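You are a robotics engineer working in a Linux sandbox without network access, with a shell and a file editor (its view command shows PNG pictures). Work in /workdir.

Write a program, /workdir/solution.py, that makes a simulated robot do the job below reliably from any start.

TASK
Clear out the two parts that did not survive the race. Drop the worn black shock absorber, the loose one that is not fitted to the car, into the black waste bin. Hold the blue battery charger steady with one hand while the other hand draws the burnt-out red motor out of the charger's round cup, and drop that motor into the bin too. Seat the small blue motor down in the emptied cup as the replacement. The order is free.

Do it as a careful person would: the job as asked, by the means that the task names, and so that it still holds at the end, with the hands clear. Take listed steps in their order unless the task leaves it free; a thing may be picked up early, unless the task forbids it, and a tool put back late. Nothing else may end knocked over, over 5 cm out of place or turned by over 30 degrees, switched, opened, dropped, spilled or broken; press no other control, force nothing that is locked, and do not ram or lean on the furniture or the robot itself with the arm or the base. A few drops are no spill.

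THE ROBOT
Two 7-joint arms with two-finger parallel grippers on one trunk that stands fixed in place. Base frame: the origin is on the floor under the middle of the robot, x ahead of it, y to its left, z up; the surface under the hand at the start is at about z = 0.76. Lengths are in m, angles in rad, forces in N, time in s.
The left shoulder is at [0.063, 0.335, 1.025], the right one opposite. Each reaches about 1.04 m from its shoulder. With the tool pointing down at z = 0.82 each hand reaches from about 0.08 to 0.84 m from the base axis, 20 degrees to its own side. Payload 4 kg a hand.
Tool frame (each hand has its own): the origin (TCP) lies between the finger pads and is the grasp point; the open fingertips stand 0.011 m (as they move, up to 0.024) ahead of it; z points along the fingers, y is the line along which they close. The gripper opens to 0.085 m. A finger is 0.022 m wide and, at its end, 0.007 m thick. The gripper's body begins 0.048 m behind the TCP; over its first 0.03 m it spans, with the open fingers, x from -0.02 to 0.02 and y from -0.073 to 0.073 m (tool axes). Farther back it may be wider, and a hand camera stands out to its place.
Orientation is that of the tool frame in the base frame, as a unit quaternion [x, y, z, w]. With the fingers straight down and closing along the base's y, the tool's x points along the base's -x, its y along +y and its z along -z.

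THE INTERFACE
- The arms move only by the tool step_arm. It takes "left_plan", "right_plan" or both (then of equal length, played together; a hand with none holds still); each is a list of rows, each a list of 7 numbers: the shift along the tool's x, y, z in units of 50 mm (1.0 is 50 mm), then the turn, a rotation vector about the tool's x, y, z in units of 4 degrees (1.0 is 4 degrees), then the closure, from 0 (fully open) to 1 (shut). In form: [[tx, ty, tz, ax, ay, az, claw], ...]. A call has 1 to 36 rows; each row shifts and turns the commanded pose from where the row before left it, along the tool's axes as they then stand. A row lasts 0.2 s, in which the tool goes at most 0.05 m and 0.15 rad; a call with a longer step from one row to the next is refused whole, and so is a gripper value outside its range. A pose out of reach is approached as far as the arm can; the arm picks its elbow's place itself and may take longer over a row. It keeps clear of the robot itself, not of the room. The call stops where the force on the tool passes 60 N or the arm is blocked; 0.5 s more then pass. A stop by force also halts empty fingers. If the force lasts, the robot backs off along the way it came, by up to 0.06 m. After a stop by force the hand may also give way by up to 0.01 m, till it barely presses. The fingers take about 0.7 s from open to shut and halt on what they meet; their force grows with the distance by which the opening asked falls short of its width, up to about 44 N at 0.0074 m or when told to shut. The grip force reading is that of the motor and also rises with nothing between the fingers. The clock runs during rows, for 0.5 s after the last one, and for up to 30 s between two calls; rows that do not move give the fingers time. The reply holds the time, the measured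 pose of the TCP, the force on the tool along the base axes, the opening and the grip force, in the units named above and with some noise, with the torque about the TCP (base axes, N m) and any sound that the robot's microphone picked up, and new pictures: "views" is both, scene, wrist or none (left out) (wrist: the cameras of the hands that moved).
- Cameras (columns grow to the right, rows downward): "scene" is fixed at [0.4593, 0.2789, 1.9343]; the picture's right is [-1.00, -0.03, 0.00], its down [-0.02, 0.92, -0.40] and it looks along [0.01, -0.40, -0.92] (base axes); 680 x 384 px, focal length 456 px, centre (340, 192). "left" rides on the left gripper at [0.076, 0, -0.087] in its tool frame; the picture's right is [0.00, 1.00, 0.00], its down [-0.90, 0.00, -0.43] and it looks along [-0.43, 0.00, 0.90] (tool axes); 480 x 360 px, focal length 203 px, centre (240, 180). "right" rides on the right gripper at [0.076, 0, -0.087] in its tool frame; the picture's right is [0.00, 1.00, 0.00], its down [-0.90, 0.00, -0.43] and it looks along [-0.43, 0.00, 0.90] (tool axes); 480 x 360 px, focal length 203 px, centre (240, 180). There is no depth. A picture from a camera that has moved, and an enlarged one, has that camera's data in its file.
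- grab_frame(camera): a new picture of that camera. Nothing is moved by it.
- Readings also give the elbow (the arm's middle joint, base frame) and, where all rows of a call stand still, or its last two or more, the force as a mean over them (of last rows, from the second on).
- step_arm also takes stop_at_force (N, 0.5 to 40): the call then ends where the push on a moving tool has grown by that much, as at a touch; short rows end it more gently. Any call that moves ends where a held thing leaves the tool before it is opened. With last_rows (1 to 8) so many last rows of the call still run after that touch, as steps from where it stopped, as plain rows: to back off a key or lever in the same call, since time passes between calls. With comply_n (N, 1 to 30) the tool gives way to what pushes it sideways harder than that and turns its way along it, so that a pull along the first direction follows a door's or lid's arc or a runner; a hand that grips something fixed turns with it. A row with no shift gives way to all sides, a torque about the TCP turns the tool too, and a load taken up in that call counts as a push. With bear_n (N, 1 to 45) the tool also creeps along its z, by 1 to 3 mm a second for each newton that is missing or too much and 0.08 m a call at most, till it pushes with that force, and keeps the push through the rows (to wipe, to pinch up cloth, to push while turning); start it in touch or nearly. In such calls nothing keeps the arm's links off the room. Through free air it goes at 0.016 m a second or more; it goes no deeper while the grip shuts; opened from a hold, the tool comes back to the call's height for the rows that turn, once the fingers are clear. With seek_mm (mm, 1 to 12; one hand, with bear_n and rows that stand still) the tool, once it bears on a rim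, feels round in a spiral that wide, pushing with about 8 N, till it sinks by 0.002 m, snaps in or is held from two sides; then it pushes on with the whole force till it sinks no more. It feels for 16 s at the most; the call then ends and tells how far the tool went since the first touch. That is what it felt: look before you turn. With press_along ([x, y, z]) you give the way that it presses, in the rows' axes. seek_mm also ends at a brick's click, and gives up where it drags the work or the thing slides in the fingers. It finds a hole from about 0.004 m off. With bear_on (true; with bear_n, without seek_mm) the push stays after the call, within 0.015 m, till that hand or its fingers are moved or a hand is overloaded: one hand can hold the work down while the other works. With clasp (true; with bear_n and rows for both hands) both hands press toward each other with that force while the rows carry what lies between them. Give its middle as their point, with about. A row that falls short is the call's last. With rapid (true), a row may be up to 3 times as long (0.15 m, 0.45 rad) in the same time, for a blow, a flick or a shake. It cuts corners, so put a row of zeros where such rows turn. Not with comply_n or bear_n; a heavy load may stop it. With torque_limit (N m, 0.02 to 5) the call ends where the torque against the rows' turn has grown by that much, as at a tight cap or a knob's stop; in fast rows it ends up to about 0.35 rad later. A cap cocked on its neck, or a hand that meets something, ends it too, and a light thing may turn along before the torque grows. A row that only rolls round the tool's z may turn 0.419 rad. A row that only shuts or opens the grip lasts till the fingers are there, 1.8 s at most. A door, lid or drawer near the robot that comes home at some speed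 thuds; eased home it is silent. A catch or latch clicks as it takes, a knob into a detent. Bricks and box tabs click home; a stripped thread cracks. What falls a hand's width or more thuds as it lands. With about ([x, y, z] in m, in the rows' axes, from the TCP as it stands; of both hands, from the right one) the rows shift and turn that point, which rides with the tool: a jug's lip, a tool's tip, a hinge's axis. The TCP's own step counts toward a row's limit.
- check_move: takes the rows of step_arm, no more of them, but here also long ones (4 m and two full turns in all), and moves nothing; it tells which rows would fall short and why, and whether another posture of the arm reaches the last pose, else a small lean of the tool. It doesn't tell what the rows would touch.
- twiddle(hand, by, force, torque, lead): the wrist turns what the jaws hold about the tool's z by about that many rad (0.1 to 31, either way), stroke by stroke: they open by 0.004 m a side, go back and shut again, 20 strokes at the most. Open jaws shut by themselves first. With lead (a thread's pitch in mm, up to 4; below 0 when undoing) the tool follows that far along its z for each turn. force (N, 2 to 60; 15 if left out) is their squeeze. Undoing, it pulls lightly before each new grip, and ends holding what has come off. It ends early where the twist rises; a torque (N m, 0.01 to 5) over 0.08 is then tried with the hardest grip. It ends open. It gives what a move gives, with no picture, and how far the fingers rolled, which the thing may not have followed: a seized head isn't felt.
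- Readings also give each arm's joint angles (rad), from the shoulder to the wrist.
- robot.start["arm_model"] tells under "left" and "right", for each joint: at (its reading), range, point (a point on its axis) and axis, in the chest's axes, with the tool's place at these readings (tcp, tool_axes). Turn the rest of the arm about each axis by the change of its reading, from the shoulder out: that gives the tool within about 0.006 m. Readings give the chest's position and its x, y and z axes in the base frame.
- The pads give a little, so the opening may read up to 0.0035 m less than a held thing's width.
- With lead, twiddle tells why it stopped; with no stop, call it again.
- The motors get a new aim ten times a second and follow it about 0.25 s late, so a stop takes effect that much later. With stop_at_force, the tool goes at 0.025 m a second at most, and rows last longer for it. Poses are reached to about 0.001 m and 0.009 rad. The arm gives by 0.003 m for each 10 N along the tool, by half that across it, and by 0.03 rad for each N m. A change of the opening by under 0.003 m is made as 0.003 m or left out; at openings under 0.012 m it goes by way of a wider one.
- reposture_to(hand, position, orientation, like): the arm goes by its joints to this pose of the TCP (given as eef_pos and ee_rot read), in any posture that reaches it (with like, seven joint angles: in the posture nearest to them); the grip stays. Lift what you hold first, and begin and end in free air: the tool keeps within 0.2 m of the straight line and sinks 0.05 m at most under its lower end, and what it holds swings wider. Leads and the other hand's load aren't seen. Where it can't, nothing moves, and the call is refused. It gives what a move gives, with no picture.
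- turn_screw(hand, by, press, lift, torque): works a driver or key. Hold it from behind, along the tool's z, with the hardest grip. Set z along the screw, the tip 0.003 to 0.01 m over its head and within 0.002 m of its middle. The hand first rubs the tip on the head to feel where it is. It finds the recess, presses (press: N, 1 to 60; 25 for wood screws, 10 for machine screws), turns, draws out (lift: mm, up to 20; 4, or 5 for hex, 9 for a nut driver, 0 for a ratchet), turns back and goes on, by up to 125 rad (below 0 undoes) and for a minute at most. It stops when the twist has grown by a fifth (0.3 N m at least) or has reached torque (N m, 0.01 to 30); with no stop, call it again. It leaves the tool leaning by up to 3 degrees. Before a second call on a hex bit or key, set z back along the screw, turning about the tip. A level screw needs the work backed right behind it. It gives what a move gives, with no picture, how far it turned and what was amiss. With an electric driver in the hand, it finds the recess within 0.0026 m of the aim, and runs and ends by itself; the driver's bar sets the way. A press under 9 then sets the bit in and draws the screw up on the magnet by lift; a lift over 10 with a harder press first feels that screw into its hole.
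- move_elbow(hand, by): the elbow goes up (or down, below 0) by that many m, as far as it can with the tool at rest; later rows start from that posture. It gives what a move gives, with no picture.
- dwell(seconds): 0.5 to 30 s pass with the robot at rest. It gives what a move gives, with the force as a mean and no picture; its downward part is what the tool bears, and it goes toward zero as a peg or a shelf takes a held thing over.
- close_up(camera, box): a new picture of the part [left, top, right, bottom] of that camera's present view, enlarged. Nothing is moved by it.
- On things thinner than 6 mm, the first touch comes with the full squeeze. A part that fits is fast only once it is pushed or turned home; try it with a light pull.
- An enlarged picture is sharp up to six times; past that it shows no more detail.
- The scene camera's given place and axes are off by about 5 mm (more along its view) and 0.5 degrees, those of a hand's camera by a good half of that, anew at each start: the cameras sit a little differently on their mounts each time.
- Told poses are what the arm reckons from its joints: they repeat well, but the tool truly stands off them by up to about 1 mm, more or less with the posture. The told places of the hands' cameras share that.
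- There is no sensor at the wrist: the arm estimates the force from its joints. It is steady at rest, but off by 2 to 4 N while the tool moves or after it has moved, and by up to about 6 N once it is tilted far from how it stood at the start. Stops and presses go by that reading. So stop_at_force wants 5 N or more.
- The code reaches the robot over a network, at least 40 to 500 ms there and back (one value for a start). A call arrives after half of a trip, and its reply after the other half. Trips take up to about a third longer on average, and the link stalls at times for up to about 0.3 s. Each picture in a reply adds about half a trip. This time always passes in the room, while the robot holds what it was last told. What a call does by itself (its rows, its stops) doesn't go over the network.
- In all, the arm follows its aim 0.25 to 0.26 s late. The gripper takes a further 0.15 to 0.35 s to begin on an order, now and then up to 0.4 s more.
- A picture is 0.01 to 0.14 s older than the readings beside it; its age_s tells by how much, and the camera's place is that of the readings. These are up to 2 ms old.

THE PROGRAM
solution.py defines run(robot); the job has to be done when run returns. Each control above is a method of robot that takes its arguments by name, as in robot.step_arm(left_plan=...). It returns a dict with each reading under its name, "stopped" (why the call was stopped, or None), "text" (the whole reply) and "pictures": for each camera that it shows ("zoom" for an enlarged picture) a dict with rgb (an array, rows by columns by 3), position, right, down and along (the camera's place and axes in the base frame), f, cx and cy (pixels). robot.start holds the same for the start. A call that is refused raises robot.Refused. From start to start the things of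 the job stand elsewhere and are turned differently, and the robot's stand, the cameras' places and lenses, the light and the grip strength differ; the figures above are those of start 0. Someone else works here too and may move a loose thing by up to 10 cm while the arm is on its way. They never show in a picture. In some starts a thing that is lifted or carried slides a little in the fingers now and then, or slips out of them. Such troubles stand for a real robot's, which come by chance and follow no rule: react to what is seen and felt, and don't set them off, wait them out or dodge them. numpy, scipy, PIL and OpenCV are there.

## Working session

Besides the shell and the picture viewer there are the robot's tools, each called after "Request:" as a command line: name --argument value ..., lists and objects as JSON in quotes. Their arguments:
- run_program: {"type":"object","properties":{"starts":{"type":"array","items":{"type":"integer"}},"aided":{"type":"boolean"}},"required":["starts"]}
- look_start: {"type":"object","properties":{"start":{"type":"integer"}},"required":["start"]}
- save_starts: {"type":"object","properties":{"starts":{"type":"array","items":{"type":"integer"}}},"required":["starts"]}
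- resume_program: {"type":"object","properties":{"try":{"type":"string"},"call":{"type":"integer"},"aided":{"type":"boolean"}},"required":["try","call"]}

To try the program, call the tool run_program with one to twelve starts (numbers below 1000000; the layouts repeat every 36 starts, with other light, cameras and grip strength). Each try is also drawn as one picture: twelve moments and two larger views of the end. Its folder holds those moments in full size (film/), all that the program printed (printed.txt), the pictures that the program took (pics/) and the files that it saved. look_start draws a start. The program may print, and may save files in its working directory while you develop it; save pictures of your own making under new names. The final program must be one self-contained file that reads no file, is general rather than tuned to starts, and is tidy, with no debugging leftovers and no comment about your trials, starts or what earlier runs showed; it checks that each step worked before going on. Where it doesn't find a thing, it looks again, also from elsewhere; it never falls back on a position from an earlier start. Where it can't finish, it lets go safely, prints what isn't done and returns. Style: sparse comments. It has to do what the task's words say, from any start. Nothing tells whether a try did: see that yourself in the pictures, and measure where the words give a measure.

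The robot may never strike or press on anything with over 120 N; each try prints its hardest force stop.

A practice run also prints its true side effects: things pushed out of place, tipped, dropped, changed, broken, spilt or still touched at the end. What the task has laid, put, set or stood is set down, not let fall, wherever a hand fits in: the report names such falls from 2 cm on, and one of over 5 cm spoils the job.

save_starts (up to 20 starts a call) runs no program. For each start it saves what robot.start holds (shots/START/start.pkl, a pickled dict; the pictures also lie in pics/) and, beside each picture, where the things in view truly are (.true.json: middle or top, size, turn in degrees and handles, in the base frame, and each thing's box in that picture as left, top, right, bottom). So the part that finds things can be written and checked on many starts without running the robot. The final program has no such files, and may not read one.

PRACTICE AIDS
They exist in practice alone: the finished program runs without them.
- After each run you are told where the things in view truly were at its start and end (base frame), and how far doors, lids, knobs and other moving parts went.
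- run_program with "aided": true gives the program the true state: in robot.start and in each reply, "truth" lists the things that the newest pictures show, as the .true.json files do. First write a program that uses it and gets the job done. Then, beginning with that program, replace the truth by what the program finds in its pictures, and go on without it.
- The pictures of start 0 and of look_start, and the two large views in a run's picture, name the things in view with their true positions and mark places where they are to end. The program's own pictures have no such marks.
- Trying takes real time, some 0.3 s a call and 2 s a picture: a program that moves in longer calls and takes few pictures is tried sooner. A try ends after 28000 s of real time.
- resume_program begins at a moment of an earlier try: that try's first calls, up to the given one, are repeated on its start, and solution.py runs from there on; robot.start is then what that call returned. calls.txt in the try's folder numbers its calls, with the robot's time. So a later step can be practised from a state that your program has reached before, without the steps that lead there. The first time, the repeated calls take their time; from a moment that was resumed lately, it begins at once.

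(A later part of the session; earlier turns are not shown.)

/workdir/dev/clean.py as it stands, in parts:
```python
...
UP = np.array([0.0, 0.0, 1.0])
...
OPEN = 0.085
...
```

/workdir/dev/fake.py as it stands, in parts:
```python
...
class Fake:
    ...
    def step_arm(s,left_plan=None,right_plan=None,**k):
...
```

View /workdir/v/z367617.png

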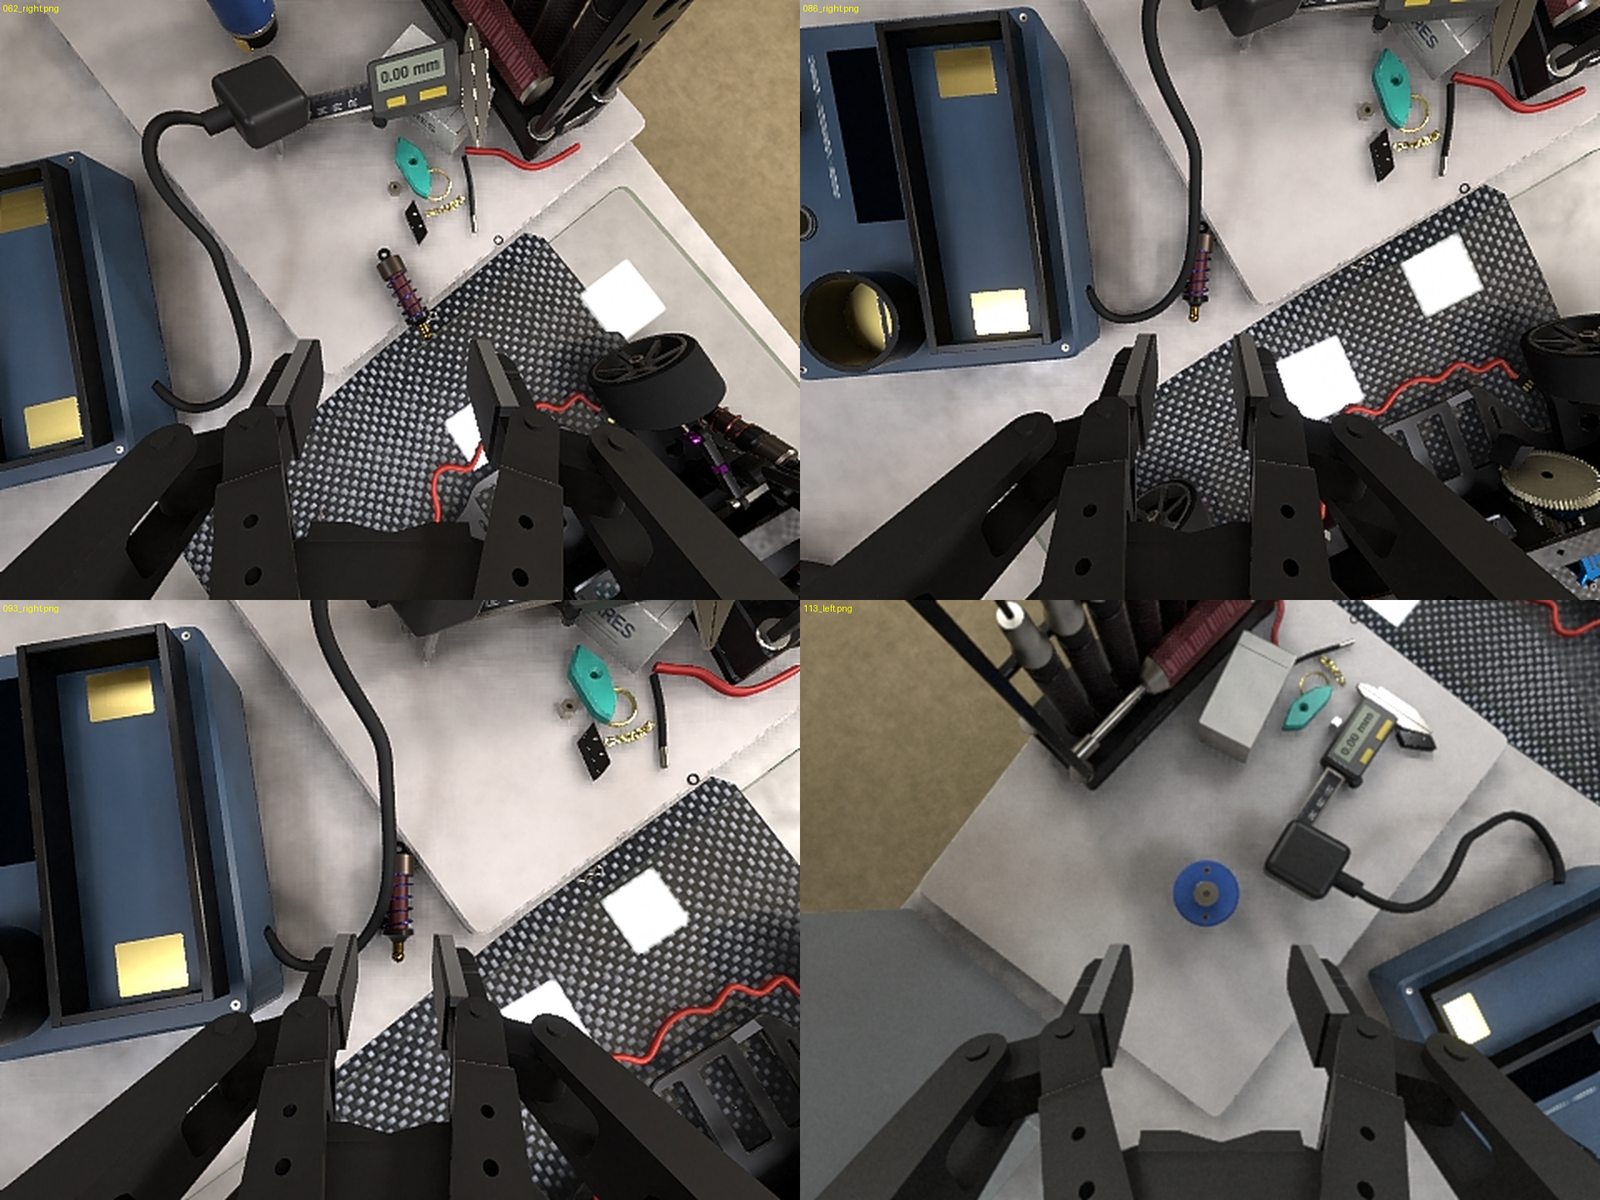

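```bash
cd /workdir; cat dev/p3b_sight.py
```

```text
class Sight:
    """Keeps track of where the things are."""

    SURE = {"bin": 0.45, "charger": 0.24, "red": 0.45, "blue": 0.45, "shock": 0.42}
    CELLS = np.dstack(np.meshgrid(np.arange(0.1, 1.15, 0.004), np.arange(-0.8, 0.8, 0.004), [0.0]))

    def __init__(self, pilot):
        self.pilot, self.known = pilot, {}
        self.lost = {"shock": None, "blue": None}  # things to be found, and where they last were
        self.glimpsed = set()  # things seen only in passing
        self.white, self.mount = {}, {}
        self.dark = np.zeros((2, *self.CELLS.shape[:2]), bool)
        self.lumps, self.cords = np.empty((2, 0, 3))

    def solids(self, without=()):
        solids = [solid for name, pose in self.known.items() if name not in without for solid in SOLIDS[name](pose)]
        return solids + [post(lump, 0.02, 0.825) for lump in self.lumps]

    def cords_near(self, point, reach):
        return [post(cord, 0.003, cord[2] + 0.01) for cord in self.cords if np.linalg.norm(cord - point) < reach]

    def ground(self, point):
        if "charger" in self.known and within(DECK, local(self.known["charger"], point)):
            return DECK_Z
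        xy = local(board_of(self.known["bench"]), point)
        return BOARD_Z if within(BOARD, xy) else PLATE_Z if within(PLATE, xy) else TABLE_Z

    def cup(self):
        return np.r_[placed(self.known["charger"], CUP), CUP_FLOOR_Z]

    def in_cup(self, name):
        if name not in self.known or "charger" not in self.known:
            return False
        off = self.known[name][0] - self.cup()
        return self.known[name][1][2, 2] > 0.98 and abs(off[2]) < 0.008 and np.hypot(*off[:2]) < 0.009

    def in_bin(self, point, margin):
        return np.linalg.norm((point - self.known["bin"][0])[..., :2], axis=-1) < BIN_RADIUS - margin

    def board_edge(self):
        """If the shock absorber lies too close along the pit board for a finger: the way out from that edge,
        and the shift along it that gets it past the board's free corner."""
        (middle, rotation), board = self.known["shock"], board_of(self.known["bench"])
        xy = local(board, middle)
        off = np.abs(xy) - BOARD[1::2]
        k = np.argmax(off)
        out, sense = board[1][:, k] * np.sign(xy[k]), -1 if k else 1
        if middle[2] > BOARD_Z + 0.003 or off[k] > 0.026 or abs(out @ rotation[:, 2]) > 0.5:
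            return None
        return out, board[1][:, 1 - k] * (sense * (BOARD[1::2][1 - k] + 0.037) - xy[1 - k])

    def note(self, name, pose):
        riders = [motor for motor in ("red", "blue") if name == "charger" and self.in_cup(motor)]
        self.known[name] = pose
        self.lost.pop(name, None)
        self.glimpsed.discard(name)
        for motor in riders:
            self.known[motor] = upright(*self.cup())

    def view(self, camera, picture, load=True):
        pilot = self.pilot
        bodies = [pilot.arms[h].body(pilot.joints(h), pilot.balls(h) if load else hand_balls(pilot.width(h))) for h in HANDS]
        if camera in self.mount:
            picture = {**picture, "position": picture["position"] + pilot.pose(camera)[1] @ self.mount[camera]}
        view = View(picture, self.white.get(camera), np.vstack([body[0][0] for body in bodies]),
                    np.concatenate([body[1] for body in bodies]) * 1.1 + 0.001)
        self.white[camera] = view.white
        return view

    def look(self, camera):
        picture = self.pilot.call("grab_frame", camera=camera)["pictures"][camera]
        if camera in HANDS and camera not in self.mount:
            self.mount[camera] = mount_error(self.view(camera, picture), self.pilot.pose(camera), self.pilot.width(camera))
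        view, bench = self.view(camera, picture), self.known.get("bench")
        if bench:
            self.known["bench"] = bench[0] + view.bench_error(bench), bench[1]
        return view

    def zoom(self, camera, view, name, pose, load=True):
        """An enlarged view of the thing."""
        pixels = np.clip(np.vstack([outline[2] for outline in view.outlines(name, pose)]), 0, view.size)
        share = np.clip(np.max((np.ptp(pixels, axis=0) * 1.1 + 30) / view.size), 0.25, 1)
        corner = np.clip((pixels.min(0) + pixels.max(0) - share * view.size) / 2, 0, (1 - share) * view.size)
        frame = [int(v) for v in (*corner, *(corner + share * view.size))]
        return self.view(camera, self.pilot.call("close_up", camera=camera, box=frame)["pictures"]["zoom"], load)

    def orient(self):
        """Finds the bench, the bin and the charger, with the wrists turned anew for each further look."""
        pilot, views = self.pilot, []
        for roll in (0, 1.2, -2.4):
            for hand in HANDS if roll else ():
                pilot.glide(hand, [(pilot.aim[hand][0], pilot.aim[hand][1] @ turn(UP, roll))])
            views += [self.look(camera) for camera in ("scene", *HANDS)]
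            (best, rough), (second, _) = overlay(views, "bench", TABLE_Z, 0.77, 0.01, np.radians(np.arange(0, 360, 5)), 2)
            yaws = yaw_of(rough) + np.radians(np.arange(-3, 4))
            self.known["bench"] = overlay(views, "bench", TABLE_Z, 0.77, 0.004, yaws, 1)[0][1]
            for name in ("bin", "charger"):
                score, pose = self.candidates(views, name)[0]
                if score > self.SURE[name]:
                    self.known[name] = pose
            if best > 1.1 * second and len(self.known) == 3:
                break
        if best <= 1.1 * second or "bin" not in self.known:
            raise Trouble("the bench and the bin cannot be made out")
        for view in views:
            self.note_clutter(view)

    def may_lie(self, view, point):
        """Whether the view could show a loose thing here, rather than something of like colour on the bench."""
        xy, tall = local(self.known["bench"], point), [box(self.known["bench"], *part) for part in FIXTURES + CALIPER]
        line = point + UP * 0.01 + unit(view.eye - point) * np.arange(0.01, 0.25, 0.015)[:, None]
        return within(TABLE, xy, 0.02) and distance_to(tall, line).min() > -0.008

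    def candidates(self, views, name):
        """Likenesses and poses of the thing in the pictures, the best first."""
        if name == "bin":
            poses = overlay(views, name, TABLE_Z, 0.98, 0.01, np.zeros(1))
            return best_first(polish(views, name, pose, 0.02) for _, pose in poses)
        if name == "charger":
            poses = overlay(views, name, DECK_Z, DECK_Z, 0.005, np.radians(np.arange(0, 360, 10)), 4)
            return best_first(polish(views, name, pose, 0.008, 0.1) for _, pose in poses)
        found = []
        for view in views:
            for pixel in view.blobs(LOOKS[name][0][0], BOARD_Z):
                levels = [level for level in (TABLE_Z, BOARD_Z, DECK_Z) if self.may_lie(view, view.on_level(pixel, level + 0.01))]
                poses = [(view.on_level(pixel, level + height) - r @ middle_of(name), r)
                         for level in levels for r, height in rests(name, level)
                         if abs(self.ground(view.on_level(pixel, level + height)) - level) < 0.007]
                poses = best_first((likeness([view], name, pose), pose) for pose in poses)
                if poses and poses[0][0] > -0.15:
                    poses = best_first(polish([view], name, pose, 0.003, 0.15, (1,)) for _, pose in poses[:12])
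                    found.append(best_first(polish([view], name, pose, 0.002, 0.08) for _, pose in poses[:3])[0])
        return best_first(found)

    def settle(self, view, name, pose):
        """Fits the thing to the picture's edges, and then to the surface that it stands or lies on."""
        if name == "charger":
            base, rotation = view.fit(name, pose, [0.01, 0.01, 0.0015, 0, 0, 0.05])
            return np.r_[base[:2], DECK_Z], rotation
        free = view.fit(name, pose, [0.01, 0.01, 0.008, 0.15, 0.15, 0.15])
        middle, axis = free[0] + free[1] @ middle_of(name), free[1][:, 2]
        if axis[2] > 0.975:
            rotation, height, swing = np.eye(3), middle_of(name)[2], 0
        elif abs(axis[2]) < (0.35 if name == "shock" else 0.2):
            rotation, height, swing = pointing(unit(axis * [1, 1, 0])), SHOCK_RADIUS if name == "shock" else MOTOR_RADIUS, 0.1
        else:
            return free
        length = np.outer((-0.018, 0, 0.018), rotation[:, 2])
        around = middle + 0.005 * heading(np.arange(8) * np.pi / 4)
        levels = np.array([max(map(self.ground, place + length)) for place in around])
        misses = middle[2] + 0.002 - height - levels
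        if np.abs(misses).min() > (0.006 + 0.02 * np.linalg.norm(view.eye - middle) if swing else 0.025):
            return free
        middle = view.on_level(view.project(middle), levels[np.argmin(np.abs(misses))] + height)
        return view.fit(name, (middle - rotation @ middle_of(name), rotation), [0.005, 0.005, 0, 0, 0, swing], reach=0.003)

    def in_sight(self, view, name):
        pose = self.known[name]
        middle = pose[0] + pose[1] @ middle_of(name) * [1, 1, 0] + UP * 0.02
        line = middle + (view.eye - middle) * np.linspace(0.1, 1, 15)[:, None]
        return view.likeness(name, pose)[1] > 0.75 and distance_to(self.solids((name,)), line).min() > 0.01

    def forget(self, name):
        if name in self.known and name not in ("bin", "charger"):
            self.lost[name] = self.known.pop(name)[0]

    def detect(self, name, hand, view):
        """Looks for the thing in a hand's view, first where it was, and makes sure of it in an enlarged view."""
        def guesses():
            if name in self.known:
                yield self.near_known(view, name)
            yield from self.candidates([view], name)[:3]

        for score, pose in guesses():
            if score > 0.5 * self.SURE[name]:
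                near = self.zoom(hand, view, name, pose)
                tries = [(0, pose)] + ([] if name == "charger" else self.candidates([near], name)[:1])
                fits = [(rough, self.settle(near, name, guess)) for rough, guess in tries]
                fits = [(likeness([near], name, fit), rough, fit) for rough, fit in fits]
                score, pose = max(max(fit[:2]) for fit in fits), best_first(fits)[0][2]
            if score > self.SURE[name]:
                self.note(name, pose)
                return True
        return False

    def near_known(self, view, name):
        return polish([view], name, self.known[name], 0.004, 0.05)

    def has_moved(self, name, hand):
        view = self.look(hand)
        score, pose = self.near_known(view, name)
        return view.likeness(name, self.known[name])[1] > 0.4 and (
            score < 0.3 * self.SURE[name] or np.linalg.norm(pose[0] - self.known[name][0]) > 0.012)

    def review(self, view, but):
        """Takes note of what else the view shows: things that have moved, and clutter."""
        for name in [name for name in ("charger", "red", "blue", "shock") if name != but]:
            gone = name in self.known and self.in_sight(view, name) and self.near_known(view, name)[0] < 0.1
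            if gone:
                self.forget(name)
            if gone or name in self.lost:
                score, pose = next(iter(self.candidates([view], name)), (0, None))
                if score > self.SURE[name]:
                    self.note(name, pose)
                    self.glimpsed.add(name)
        self.note_clutter(view)

    def note_clutter(self, view):
        """Maps dark things on the open bench: thick ones like the charger's plug, and thin ones like its cord."""
        bench, close = self.known["bench"], view.eye[2] < TABLE_Z + 0.48
        solids = [solid for name, pose in self.known.items() if name != "bench" for solid in SOLIDS[name](pose)]
        solids += [box(bench, *fixture[:4], max(fixture[4], 0.81)) for fixture in FIXTURES]
        free = cv2.erode(view.free, np.ones((9, 9)), borderValue=0)
        free[int(0.62 * len(free)):] *= view.eye[2] > 1.6
        open_bench = within(TABLE, local(bench, self.CELLS), -0.02) & ~within(PLATE, local(board_of(bench), self.CELLS), 0.025)
        found = []
        for dark, level, size, usable in zip(self.dark, (0.795, 0.768), (7, 1), (True, close)):
            points = self.CELLS + UP * level
            pixels = view.project(points)
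            now = sample(view.colour.max(2), pixels) < np.where(dark, 0.58, 0.48)
            news = usable & open_bench & (now != dark) & (sample(free, pixels) > 0.9) & (unit(view.eye - points)[..., 2] > 0.72)
            feet = view.eye + (points[news] - view.eye) * (view.eye[2] - TABLE_Z) / (view.eye[2] - level)
            lines = feet[:, None] + (view.eye - feet)[:, None] * np.linspace(0, 1, 20)[:, None] ** 2
            news[news] = distance_to(solids, lines).min(1) > 0.008
            dark[news] = now[news]
            spots = points[cv2.erode(np.uint8(dark), cv2.getStructuringElement(cv2.MORPH_ELLIPSE, (size, size))) > 0]
            spots = spots[np.unique(spots // 0.012, axis=0, return_index=True)[1]]
            found.append(spots[distance_to(solids, spots) > 0.015])
        xy = local(board_of(bench), found[1])
        self.lumps = found[0][distance_to([box(bench, *FIXTURES[0])], found[0]) > 0.09]  # the cabinet's shade is as dark
        self.cords = found[1][within(BOARD, xy, -0.007) | ~within(BOARD, xy, 0.007)]

    def inspect(self, name, hand):
        """Looks at the thing from where the hand is, and searches for it if it is not to be seen from there."""
        view = self.look(hand)
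        if self.detect(name, hand, view):
            self.review(view, name)
        else:
            self.search(name)

    def search(self, name):
        """Looks over the bench from above, place by place, till the thing is seen."""
        self.forget(name)
        bench = self.known["bench"]
        places = placed(bench, [(-0.05, -0.05), (0.0, 0.1), (-0.3, 0.0), (-0.55, 0.05), (-0.3, 0.33), (-0.55, 0.35),
                                (-0.18, -0.3), (-0.42, -0.25), (-0.62, -0.2), (-0.5, -0.5), (-0.15, -0.52)])
        hints, last = [], self.known[name][0] if name in self.known else self.lost.get(name)
        if last is not None:
            places = places[np.argsort(np.linalg.norm(places - last[:2], axis=1))]
            hints = [pose[0][:2] for score, pose in self.candidates([self.look("scene")], name)[:1] if score > 0.25]
            hints.append(last[:2])
        for place in (*hints, *places):
            hand = self.look_down_on(np.r_[place, BOARD_Z + 0.02])
            if hand:
                view = self.look(hand)
                if self.detect(name, hand, view):
                    self.review(view, name)
                    return
                self.note_clutter(view)
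        raise Missing(f"the {NAMES[name]} is nowhere to be seen")

    def need(self, name):
        if name not in self.known:
            self.search(name)

    def look_down_on(self, point):
        """Brings a free hand's camera over the point, and tells which; None if neither gets there."""
        pilot, solids, found = self.pilot, self.solids(), []
        azimuth, tilt, roll, distance = grid(np.radians(np.arange(0, 360, 30)), np.radians([0, 15, 30, 45, 60]),
                                             np.radians(np.arange(0, 360, 45)), [0.27, 0.35, 0.43])
        rotation = leaning(azimuth, tilt, roll)
        line = rotation @ unit(np.array([-0.2, 0, 1]))
        eye = point - line * distance[:, None]
        clear = distance_to(solids, point + (eye - point)[:, None] * np.linspace(0.3, 1, 8)[:, None]).min(1)
        merit = -5 * line[:, 2] - 5 * distance + 25 * np.minimum(clear, 0.04)
        for hand in [h for h in HANDS if h != pilot.busy and not len(pilot.load[h])]:
            q, index = pilot.arms[hand].postures(eye - rotation @ CAMERA, rotation, (0.0,))
            if len(q):
                good = (pilot.arms[hand].slack(q) > 0.2) & (pilot.clearance(hand, q, solids) > 0.03) & (clear[index] > 0)
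                score = merit[index] - 0.3 * np.linalg.norm(q - pilot.joints(hand), axis=1)
                found += [(score[k], hand, q[k]) for k in np.flatnonzero(good)]
        for _, hand, q in best_first(found)[:30:10]:
            try:
                if pilot.claw[hand] < 1:
                    pilot.grip(hand, 0)
                pilot.travel(hand, q, solids)
            except NoWay:
                continue
            return hand
        return None

    def follow_charger(self):
        """Follows the charger in the scene camera, if it has been moved."""
        view, was = self.look("scene"), self.known["charger"]
        here, _ = polish([view], "charger", was, 0.004, shares=(1,))
        score, pose = self.candidates([view], "charger")[0]
        if (view.likeness("charger", was)[1] > 0.4 and score > max(here + 0.15, 1.3 * self.SURE["charger"])
                and 0.02 < np.linalg.norm(pose[0] - was[0]) < 0.13):
            self.note("charger", pose)

    def follow_bin(self, camera):
        """Makes sure of the bin, if the camera shows its rim; the scene camera is only good for large shifts."""
        rim = self.look(camera).rim_near(self.known["bin"][0])
        if rim is not None and (camera in HANDS or not self.in_bin(rim, BIN_RADIUS - 0.035)):
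            self.note("bin", upright(*rim[:2], TABLE_Z))
        return rim is not None

    def in_hand(self, hand, name, grasp, view):
        """The held motor's pose in the tool frame, as the hand's camera sees it now."""
        p, r = self.pilot.pose(hand)
        pose = (p + r @ grasp[0], r @ grasp[1])
        near = self.zoom(hand, view, name, pose, load=False)
        fits = []
        for tilt, slide in itertools.product((None, -0.4, -0.2, 0.0, 0.2, 0.4), (0.0, 0.009, 0.018)):
            swing = turn(r[:, 1], tilt or 0.0)
            fit = near.fit(name, (p + swing @ (pose[0] - p) - UP * slide, swing @ pose[1]),
                           [0.005, 0.001, 0.005, 0, 0 if tilt is None else 0.2, 0], r)
            support = near.likeness(name, fit)[0] + 0.2 * np.log(1 + len(near.edges(name, fit, 2)[0]))
            fits.append((support + 0.1 * (tilt is None) - 3 * slide, fit))
        fit = best_first(fits)[0][1]
        return ((fit[0] - p) @ r, r.T @ fit[1]) if near.likeness(name, fit)[0] > 0.3 else grasp
```

```bash
cd /workdir; sed -n 1,215p dev/p3_vision.py
```

```text
def drum(kind, radius, z0, z1, centre=(0.0, 0.0), top_radius=None):
    ring = heading(np.arange(32) * np.pi / 16)
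    return kind, np.vstack([ring * radius + [*centre, z0], ring * (top_radius or radius) + [*centre, z1]])


def slab(kind, x0, x1, y0, y1, z0, z1=None):
    return kind, np.array(list(itertools.product((x0, x1), (y0, y1), (z0, z0 if z1 is None else z1))))


def joined(*parts):
    return parts[0][0], np.vstack([corners for _, corners in parts])


def motor_looks(colour):
    return [joined(drum(colour, 0.018, 0.013, 0.048), drum(colour, 0.015, 0.013, 0.0508)), drum("bell", 0.017, 0, 0.01),
            drum("any", 0.0178, 0.01, 0.013), drum("any", 0.0065, 0.0508, 0.0535), drum("any", 0.0016, 0.0535, 0.066)]


# How the things look: convex parts in the thing's frame, each with its kind of colour, the main one first.
LOOKS = {
    "bench": [slab("rough", -0.85, 0.27, -1.2, 0.72, -0.001), slab("plain", *TABLE, 0.0),
              slab("rough", -0.265, 0.037, -0.517, -0.183, 0.005), slab("dark", -0.68, -0.465, -0.718, -0.548, 0.02),
              slab("deck", -0.357, -0.122, 0.415, 0.582, 0.003), slab("green", -0.333, -0.267, 0.258, 0.355, 0.03),
              slab("dark", -0.418, -0.368, 0.203, 0.26, 0.01), slab("brass", -0.41, -0.365, -0.72, -0.585, 0.02),
              slab("green", -0.338, -0.293, -0.71, -0.575, 0.02), slab("any", -0.046, 0.126, 0.191, 0.596, 0.0, 0.3),
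              slab("any", 0.054, 0.128, -0.136, 0.042, 0.0, 0.15), slab("any", -0.71, 0.13, -1.5, -0.75, 0.001)],
    "bin": [drum("dark", BIN_FOOT_RADIUS, 0.0, BIN_TOP - TABLE_Z, top_radius=BIN_RADIUS)],
    "charger": [joined(slab("deck", -0.085, 0.085, -0.072, 0.072, -0.04, 0.0),
                       slab("deck", -0.082, 0.082, -0.075, 0.075, -0.04, 0.0)),
                slab("brass", -0.069, -0.047, 0.024, 0.052, 0.0), slab("brass", 0.047, 0.069, 0.024, 0.052, 0.0),
                slab("dark", -0.0727, 0.0077, -0.0262, -0.0024, 0.0), *(slab("dark", *wall, 0.0, 0.0115) for wall in TRAY_WALLS),
                drum("dark", 0.0118, 0.0, 0.0155, DIAL), drum("cup", 0.0236, 0.0, 0.018, CUP)],
    "red": motor_looks("red"),
    "blue": motor_looks("blue"),
    "shock": [drum("plum", 0.006, -0.01, 0.016), drum("dim", 0.0078, -0.0225, -0.01), drum("dim", 0.0035, -0.03, -0.0225),
              drum("dim", 0.007, 0.016, 0.019), drum("gold", 0.0028, 0.021, 0.03)],
}
# The mix of red, green and blue in which each kind stands out.
CONTRAST = {"deck": (-1, 0, 1), "dark": (-0.3, -0.3, -0.3), "cup": (-0.3, -0.3, -0.3), "bell": (-0.3, -0.3, -0.3),
            "brass": (1, 0.5, -0.5),
            "red": (1, -1, 0), "blue": (-0.3, -1, 1.1), "dim": (-0.3, -0.3, -0.3), "plum": (0.2, -1, 0.2),
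            "gold": (0.5, 0.5, -1)}


def middle_of(name):
    return LOOKS[name][0][1].mean(0)


def sort_colours(colour):
    """How much each pixel of a white-balanced picture is of each kind of colour."""
    red, green, blue = cv2.split(np.log(colour + 0.06))
    warm, cool, light = red - green, blue - green, colour.max(2)
    lit = ramp(light, 0.08, 0.16)
    kinds = {
        "dark": ramp(light, 0.38, 0.26),
        "dim": ramp(light, 0.7, 0.55),
        "plain": ramp(np.hypot(warm, cool), 0.16, 0.1) * ramp(light, 0.58, 0.72),
        "deck": ramp(cool - warm, 0.12, 0.24) * ramp(cool, 0.02, 0.08) * ramp(cool, 0.36, 0.28) * lit,
        "blue": ramp(cool, 0.26, 0.34) * ramp(warm, -0.05, -0.15) * lit,
        "red": ramp(warm, 0.35, 0.55) * ramp(cool, -0.4, -0.28) * lit,
        "green": ramp(warm, -0.15, -0.3) * ramp(cool, -0.05, -0.15) * lit,
        "gold": ramp(cool, -0.15, -0.3) * ramp(warm, -0.15, -0.05) * lit,
        "plum": ramp(warm + cool, 0.12, 0.25) * ramp(abs(warm - 0.25), 0.5, 0.38) * ramp(cool, -0.08, -0.02) * lit,
    }
    kinds["brass"] = np.maximum(kinds["gold"] * ramp(cool, -0.28, -0.38), ramp(light, 1.15, 1.3))
    kinds["cup"] = np.max([kinds[k] for k in ("dark", "red", "blue", "brass")], axis=0)
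    kinds["bell"] = np.maximum(kinds["dark"], kinds["gold"]) * (1 - kinds["red"]) * (1 - kinds["blue"])
    kinds["rough"] = 1 - kinds["plain"]
    return kinds


def lattice(step, count):
    steps = np.arange(-count, count + 1) * step
    return np.transpose(grid(steps, steps, [0.0]))


def fill(image, polygon, value):
    cv2.fillConvexPoly(image, np.round(np.clip(polygon, -1e4, 1e4) * 16).astype(np.int32), value, shift=4)


def sample(image, pixels):
    return cv2.remap(image, pixels.astype(np.float32), None, cv2.INTER_LINEAR)


def rings(centres, radii):
    """Directions that graze the balls, seen from the origin."""
    distance = np.linalg.norm(centres, axis=1, keepdims=True)
    line, sine = centres / distance, np.minimum(radii[:, None] / distance, 0.99)
    side = unit(np.cross(line, [0.6, 0.8, 0.01]))
    angle = np.arange(16)[:, None, None] * np.pi / 8
    rim = line * np.sqrt(1 - sine ** 2) + sine * (side * np.cos(angle) + np.cross(line, side) * np.sin(angle))
    return rim.transpose(1, 0, 2)


class View:
    """A picture with its camera, sorted by colour, and without the robot's own parts."""

    def __init__(self, picture, white, centres, radii):
        self.eye, self.f = np.array(picture["position"]), picture["f"]
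        self.axes = np.array([picture[key] for key in ("right", "down", "along")])
        self.centre = np.array([picture["cx"], picture["cy"]]) - 0.5
        colour = cv2.GaussianBlur(np.array(picture["rgb"], np.float32), (0, 0), 0.7)
        self.size = np.array(colour.shape[1::-1])
        self.free = np.ones(colour.shape[:2], np.float32)
        for rim in rings(centres - self.eye, radii):
            if (rim @ self.axes[2]).min() > 0.02:
                fill(self.free, self.project(self.eye + rim), 0)
        self.white = self.bench_colour(colour) if white is None else white
        self.colour = (colour / self.white).astype(np.float32)
        self.kinds = sort_colours(self.colour)
        self.match = {kind: (share - 0.4) / 0.6 * self.free for kind, share in self.kinds.items()}

    def bench_colour(self, colour):
        x, y = np.meshgrid(np.arange(0.25, 0.95, 0.01), np.arange(-0.5, 0.5, 0.01))
        pixels = self.project(np.dstack([x, y, 0 * x + TABLE_Z]))
        seen = sample(colour, pixels)[sample(self.free, pixels) > 0.9]
        seen = seen if len(seen) > 300 else colour.reshape(-1, 3)
        seen = seen[np.argsort(seen.sum(1))]
        return np.median(seen[int(0.65 * len(seen)):int(0.92 * len(seen))], axis=0)

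    def project(self, points):
        ahead = (points - self.eye) @ self.axes.T
        return self.f * ahead[..., :2] / np.maximum(ahead[..., 2:], 0.004) + self.centre

    def on_level(self, pixel, z):
        ray = np.r_[(pixel - self.centre) / self.f, 1] @ self.axes
        return self.eye + ray * (z - self.eye[2]) / min(ray[2], -1e-3)

    def outlines(self, name, pose):
        """Kind, corners and their pixels of each part's outline, the rearmost part first."""
        height, found = (self.eye - pose[0]) @ pose[1][:, 2], []
        for kind, corners in sorted(LOOKS[name], key=lambda part: -abs(height - part[1][:, 2].mean())):
            pixels = self.project(corners @ pose[1].T + pose[0])
            hull = cv2.convexHull(pixels.astype(np.float32), returnPoints=False)[:, 0]
            found.append((kind, corners[hull], pixels[hull]))
        return found

    def likeness(self, name, pose):
        """How well the thing in this pose explains the picture (up to 1), and the share of it that is in view."""
        outlines = self.outlines(name, pose)
        pixels = np.vstack([outline[2] for outline in outlines])
        span = np.ptp(pixels, axis=0).max()
        if span > 4 * self.size[0] or span < 4 or np.any(pixels.max(0) < 0) or np.any(pixels.min(0) > self.size):
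            return 0.0, 0.0
        step = max(span / 70, 0.5)
        corner, count = pixels.min(0) - 6 * step, (np.ptp(pixels, axis=0) / step + 13).astype(int)
        label = np.zeros(count[::-1], np.uint8)
        for k, (_, _, polygon) in enumerate(outlines):
            fill(label, (polygon - corner) / step, k + 1)
        warp = np.array([[step, 0, corner[0]], [0, step, corner[1]]])

        def crop(image):
            return cv2.warpAffine(image, warp, tuple(count), flags=cv2.INTER_LINEAR | cv2.WARP_INVERSE_MAP)

        free, outside = crop(self.free), cv2.dilate(label, np.ones((3, 3))) == 0
        total, area, seen = 0.0, 0.0, free[label > 0].mean()
        for kind in {outline[0] for outline in outlines} - {"any"}:
            mask = np.array([False] + [outline[0] == kind for outline in outlines])[label]
            if mask.any():
                around = (cv2.dilate(np.uint8(mask), np.ones((11, 11))) > 0) & ~mask
                spill = (crop(self.kinds[kind]) * outside * free)[around].sum() / (free[around].sum() + 1)
                weight = {"gold": 3, "dim": 0.4}.get(kind, 1)
                total += weight * (crop(self.match[kind])[mask].sum() - spill * free[mask].sum())
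                area += weight * free[mask].sum()
                if kind == LOOKS[name][0][0]:
                    seen = min(seen, free[mask].mean())
        return total / (area + 1), seen

    def edges(self, name, pose, reach):
        """Points on the thing's outlines, their normals in the picture, and the pixels of the edges found there."""
        outlines = self.outlines(name, pose)
        label = np.zeros(self.size[::-1], np.float32)
        for k, (_, _, polygon) in enumerate(outlines):
            fill(label, polygon, k + 1)
        kinds = np.array(["any"] + [outline[0] for outline in outlines])
        mixes = np.array([CONTRAST.get(kind, (0, 0, 0)) for kind in kinds], float)
        points, normals, owners = [], [], []
        for k, (_, corners, polygon) in enumerate(outlines):
            sides = np.roll(polygon, -1, 0) - polygon
            lengths = np.linalg.norm(sides, axis=1)
            run = np.r_[0, np.cumsum(lengths)]
            place = np.interp(np.arange(1, run[-1], 3), run, np.arange(len(run)))
            side = place.astype(int)
            points.append(corners[side] + (np.roll(corners, -1, 0) - corners)[side] * (place - side)[:, None])
            normals.append(sides[side, ::-1] * [1, -1] / lengths[side, None])
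            owners.append(np.full(len(side), k + 1))
        pixels = self.project(np.vstack(points) @ pose[1].T + pose[0])
        shown = np.all((pixels > 0) & (pixels < self.size), axis=1)
        points, normals, owners = (np.concatenate(part)[shown] for part in (points, normals, owners))
        pixels = pixels[shown]
        if not shown.any():
            return points, normals, pixels
        offsets = np.arange(-reach - 1, reach + 1.1, 0.5)
        lines = pixels[:, None] + normals[:, None] * offsets[:, None]
        inner, outer = cv2.remap(label, (pixels[:, None] + normals[:, None] * [[-1.5], [1.5]]).astype(np.float32),
                                 None, cv2.INTER_NEAREST).astype(int).T
        mix = mixes[inner] - mixes[outer]
        profile = (sample(self.colour, lines) * mix[:, None]).sum(2)
        slope = profile[:, :-4] - profile[:, 4:]
        peak = np.argmax(slope * np.exp(-0.5 * (offsets[2:-2] / reach) ** 2), axis=1).clip(1, slope.shape[1] - 2)
        before, top, after = (slope[np.arange(len(peak)), peak + k] for k in (-1, 0, 1))
        good = (inner == owners) & (outer < owners) & (sample(self.free, lines).min(1) > 0.9)
        good &= (top > 0.035) & (top >= before) & (top >= after)
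        found = offsets[peak + 2] + 0.25 * (after - before) / np.maximum(2 * top - before - after, 1e-6)
        return points[good], normals[good], (pixels + normals * found[:, None])[good]

    def fit(self, name, pose, give, axes=np.eye(3), reach=0.005):
        """Lays the thing's outlines on the picture's edges; give is its freedom along and about the axes."""
        middle = middle_of(name)
        scale = self.f / np.linalg.norm(pose[0] - self.eye)

        def moved(x):
            rotation = Rotation.from_rotvec(axes @ (x[3:] * give[3:])).as_matrix() @ pose[1]
```

```bash
cd /workdir; cat > dev/exp_cord.py <<'E'


def run(robot):
    robot.grab_frame(camera="right")
    r = Rotation.from_quat(robot.start["right_ee_rot"]).as_matrix()
    print("tcp", robot.start["right_eef_pos"], "z", np.round(r[:, 2], 2), "w", robot.start["right_width"])
    up = list(map(float, r.T @ UP * 0.2))
    for k in range(3):
        reply = robot.step_arm(right_plan=[up + [0, 0, 0, 1]] * 2, views="wrist")
        print(np.round(reply["right_force"], 1))
E
cat dev/clean.py dev/exp_cord.py > solution.py
```

```text
(no output)
```

Request:
resume_program --try "044_start367617" --call 77

```text
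start 367617: the program ran to its end; ended at 125 s after 4 calls; force stops 0; side effects: alu spacer tipped; spare shock is still touched; picture: runs/045_start367617/film.png
truly, at the start (base frame, m): shock absorber middle [0.834, 0.022, 0.781], turned -90.0 degrees; waste bin middle [0.359, -0.08, 0.895], turned -9.0 degrees; battery charger middle [0.635, 0.143, 0.79], turned -113.0 degrees; electric motor middle [0.593, 0.101, 0.829], turned -113.0 degrees; electric motor middle [0.859, 0.222, 0.8], turned 38.0 degrees; charger motor cup top [0.593, 0.101, 0.802], turned -113.0 degrees
truly, at the end (base frame, m): shock absorber middle [0.744, 0.046, 0.822], turned -135.0 degrees; waste bin middle [0.359, -0.08, 0.895], turned -9.0 degrees; battery charger middle [0.635, 0.143, 0.79], turned -113.0 degrees; electric motor middle [0.376, -0.142, 0.791], turned -131.0 degrees; electric motor middle [0.859, 0.222, 0.8], turned 38.0 degrees; charger motor cup top [0.593, 0.101, 0.802], turned -113.0 degrees; battery charger cord middle [0.742, 0.091, 0.795]; wire connector middle [0.817, 0.053, 0.776], turned -136.0 degrees; charger mode dial middle [0.603, 0.206, 0.81], turned to 0.0 degrees (shut 0.0, open 120.0); small retaining clip middle [0.837, 0.002, 0.761], turned -90.0 degrees; digital caliper middle [0.834, 0.101, 0.78], turned -145.0 degrees; front right car wheel middle [0.656, -0.077, 0.793], turned to -0.0 degrees (shut 0.0, open 360.0); wheel hex spacer middle [0.866, 0.08, 0.777], turned -88.0 degrees; charger plug middle [0.825, 0.169, 0.794], turned -81.0 degrees; charger start key middle [0.583, 0.16, 0.802], slid to -0.0 (shut 0.0, open 0.002); servo lead middle [0.815, -0.09, 0.769]
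truly, parts that move: charger mode dial turns from 0 (shut) to 120 (open) degrees: 0 at the start, 0 to 0 on the way, 0 at the end; charger start key slides from 0 (shut) to 2 (open) mm: -0 at the start, -0 to -0 on the way, -0 at the end; front right car wheel turns from 0 (shut) to 360 (open) degrees: -0 at the start, -0 to -0 on the way, -0 at the end; front suspension arm turns from 0 (shut) to 6 (open) degrees: -0 at the start, -0 to -0 on the way, -0 at the end; rear right car wheel turns from 0 (shut) to 360 (open) degrees: -0 at the start, -0 to -0 on the way, -0 at the end; rear suspension arm turns from 0 (shut) to 6 (open) degrees: -0 at the start, -0 to -0 on the way, -0 at the end; front suspension arm turns from 0 (shut) to 6 (open) degrees: -0 at the start, -0 to -0 on the way, -0 at the end; front suspension arm turns from 0 (shut) to 6 (open) degrees: -0 at the start, -0 to -0 on the way, -0 at the end
tcp [0.7312, 0.0373, 0.7926] z [ 0.27  0.43 -0.86] w 0.0165
[-0.1  1.3 -1.4]
[0.1 4.1 0.4]
[0.3 2.5 0. ]
```

```bash
cd /workdir; cp dev/final_044.py solution.py; ls runs/045_start367617/pics | tail; python - <<'E'
from PIL import Image, ImageDraw
import glob
fs=[f for f in sorted(glob.glob('runs/045_start367617/pics/*right.png'))][-4:]
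s=Image.new('RGB',(1440,1080))
for i,f in enumerate(fs):
    im=Image.open(f).convert('RGB').resize((720,540),Image.LANCZOS); ImageDraw.Draw(im).text((4,4),f.split('/')[-1],fill=(255,255,0)); s.paste(im,(i%2*720,i//2*540))
s.save('v/z045.png')
E
```

```text
098_right.json
098_right.png
099_right.json
099_right.png
100_right.json
100_right.png
102_right.json
102_right.png
```

View /workdir/v/z045.png

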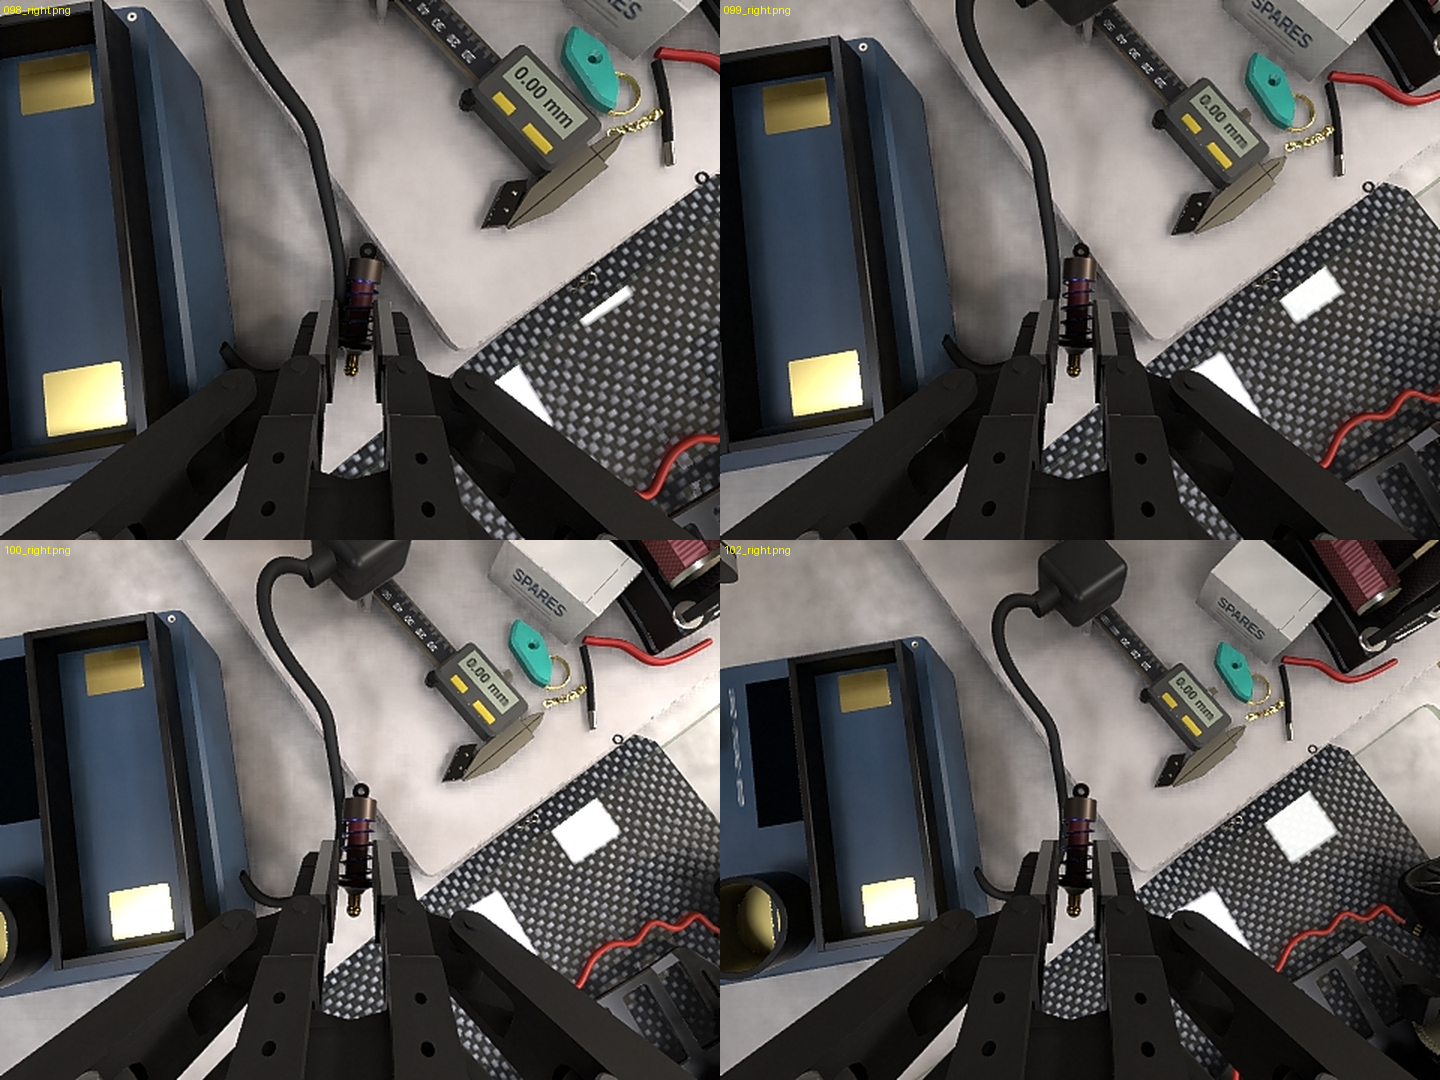

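```bash
cd /workdir; cat > dev/exp_cord.py <<'E'


def run(robot):
    p0, r = np.array(robot.start["right_eef_pos"]), Rotation.from_quat(robot.start["right_ee_rot"]).as_matrix()
    claw = 1 - robot.start["right_width"] / OPEN
    print("tcp", p0, "w", robot.start["right_width"])
    step = list(map(float, r.T @ (np.array([0.7312, 0.0373, 0.7926]) - p0) / 0.05 / 8))
    for k in range(4):
        reply = robot.step_arm(right_plan=[step + [0, 0, 0, claw]] * 2, views="wrist")
        print(np.round(reply["right_force"], 1))
    robot.dwell(seconds=3)
    robot.grab_frame(camera="right")
    robot.step_arm(right_plan=[[0] * 6 + [1]], views="wrist")
E
cat dev/clean.py dev/exp_cord.py > solution.py
```

```text
(no output)
```

Request:
resume_program --try "044_start367617" --call 75

```text
start 367617: the program ran to its end; ended at 126 s after 7 calls; force stops 0; side effects: spare shock is still touched; charger cord is still touched; picture: runs/046_start367617/film.png
truly, at the start (base frame, m): shock absorber middle [0.834, 0.022, 0.781], turned -90.0 degrees; waste bin middle [0.359, -0.08, 0.895], turned -9.0 degrees; battery charger middle [0.635, 0.143, 0.79], turned -113.0 degrees; electric motor middle [0.593, 0.101, 0.829], turned -113.0 degrees; electric motor middle [0.859, 0.222, 0.8], turned 38.0 degrees; charger motor cup top [0.593, 0.101, 0.802], turned -113.0 degrees
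truly, at the end (base frame, m): shock absorber middle [0.738, 0.051, 0.768], turned -133.0 degrees; waste bin middle [0.359, -0.08, 0.895], turned -9.0 degrees; battery charger middle [0.635, 0.143, 0.79], turned -113.0 degrees; electric motor middle [0.376, -0.142, 0.791], turned -131.0 degrees; electric motor middle [0.859, 0.222, 0.8], turned 38.0 degrees; charger motor cup top [0.593, 0.101, 0.802], turned -113.0 degrees; battery charger cord middle [0.746, 0.086, 0.802]; small retaining clip middle [0.837, 0.002, 0.761], turned -90.0 degrees; charger mode dial middle [0.603, 0.205, 0.81], turned to 0.0 degrees (shut 0.0, open 120.0); wire connector middle [0.866, 0.054, 0.776], turned -90.0 degrees; front right car wheel middle [0.656, -0.077, 0.793], turned to -0.0 degrees (shut 0.0, open 360.0); wheel hex spacer middle [0.868, 0.079, 0.776], turned -90.0 degrees; charger plug middle [0.83, 0.153, 0.794], turned -88.0 degrees; servo lead middle [0.815, -0.09, 0.769]; charger start key middle [0.583, 0.16, 0.802], slid to -0.0 (shut 0.0, open 0.002); key ring middle [0.888, 0.076, 0.777], turned -90.0 degrees
truly, parts that move: charger mode dial turns from 0 (shut) to 120 (open) degrees: 0 at the start, 0 to 0 on the way, 0 at the end; charger start key slides from 0 (shut) to 2 (open) mm: -0 at the start, -0 to -0 on the way, -0 at the end; front right car wheel turns from 0 (shut) to 360 (open) degrees: -0 at the start, -0 to -0 on the way, -0 at the end; front suspension arm turns from 0 (shut) to 6 (open) degrees: -0 at the start, -0 to -0 on the way, -0 at the end; rear right car wheel turns from 0 (shut) to 360 (open) degrees: -0 at the start, -0 to -0 on the way, -0 at the end; rear suspension arm turns from 0 (shut) to 6 (open) degrees: -0 at the start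, -0 to -0 on the way, -0 at the end; front suspension arm turns from 0 (shut) to 6 (open) degrees: -0 at the start, -0 to -0 on the way, -0 at the end; front suspension arm turns from 0 (shut) to 6 (open) degrees: -0 at the start, -0 to -0 on the way, -0 at the end
tcp [0.7242 0.0167 0.8231] w 0.0299
[0.2 1.2 1.3]
[-1.1  2.6  1. ]
[-0.7  0.6  0.8]
[0.  2.3 1.5]
```

```bash
cd /workdir; cp dev/final_044.py solution.py; python - <<'E'
from PIL import Image, ImageDraw
import glob
fs=[f for f in sorted(glob.glob('runs/046_start367617/pics/*right.png'))][-6:]
s=Image.new('RGB',(1920,960))
for i,f in enumerate(fs):
    im=Image.open(f).convert('RGB').resize((640,480),Image.LANCZOS); ImageDraw.Draw(im).text((4,4),f.split('/')[-1],fill=(255,255,0)); s.paste(im,(i%3*640,i//3*480))
s.save('v/z046.png')
E
```

```text
(no output)
```

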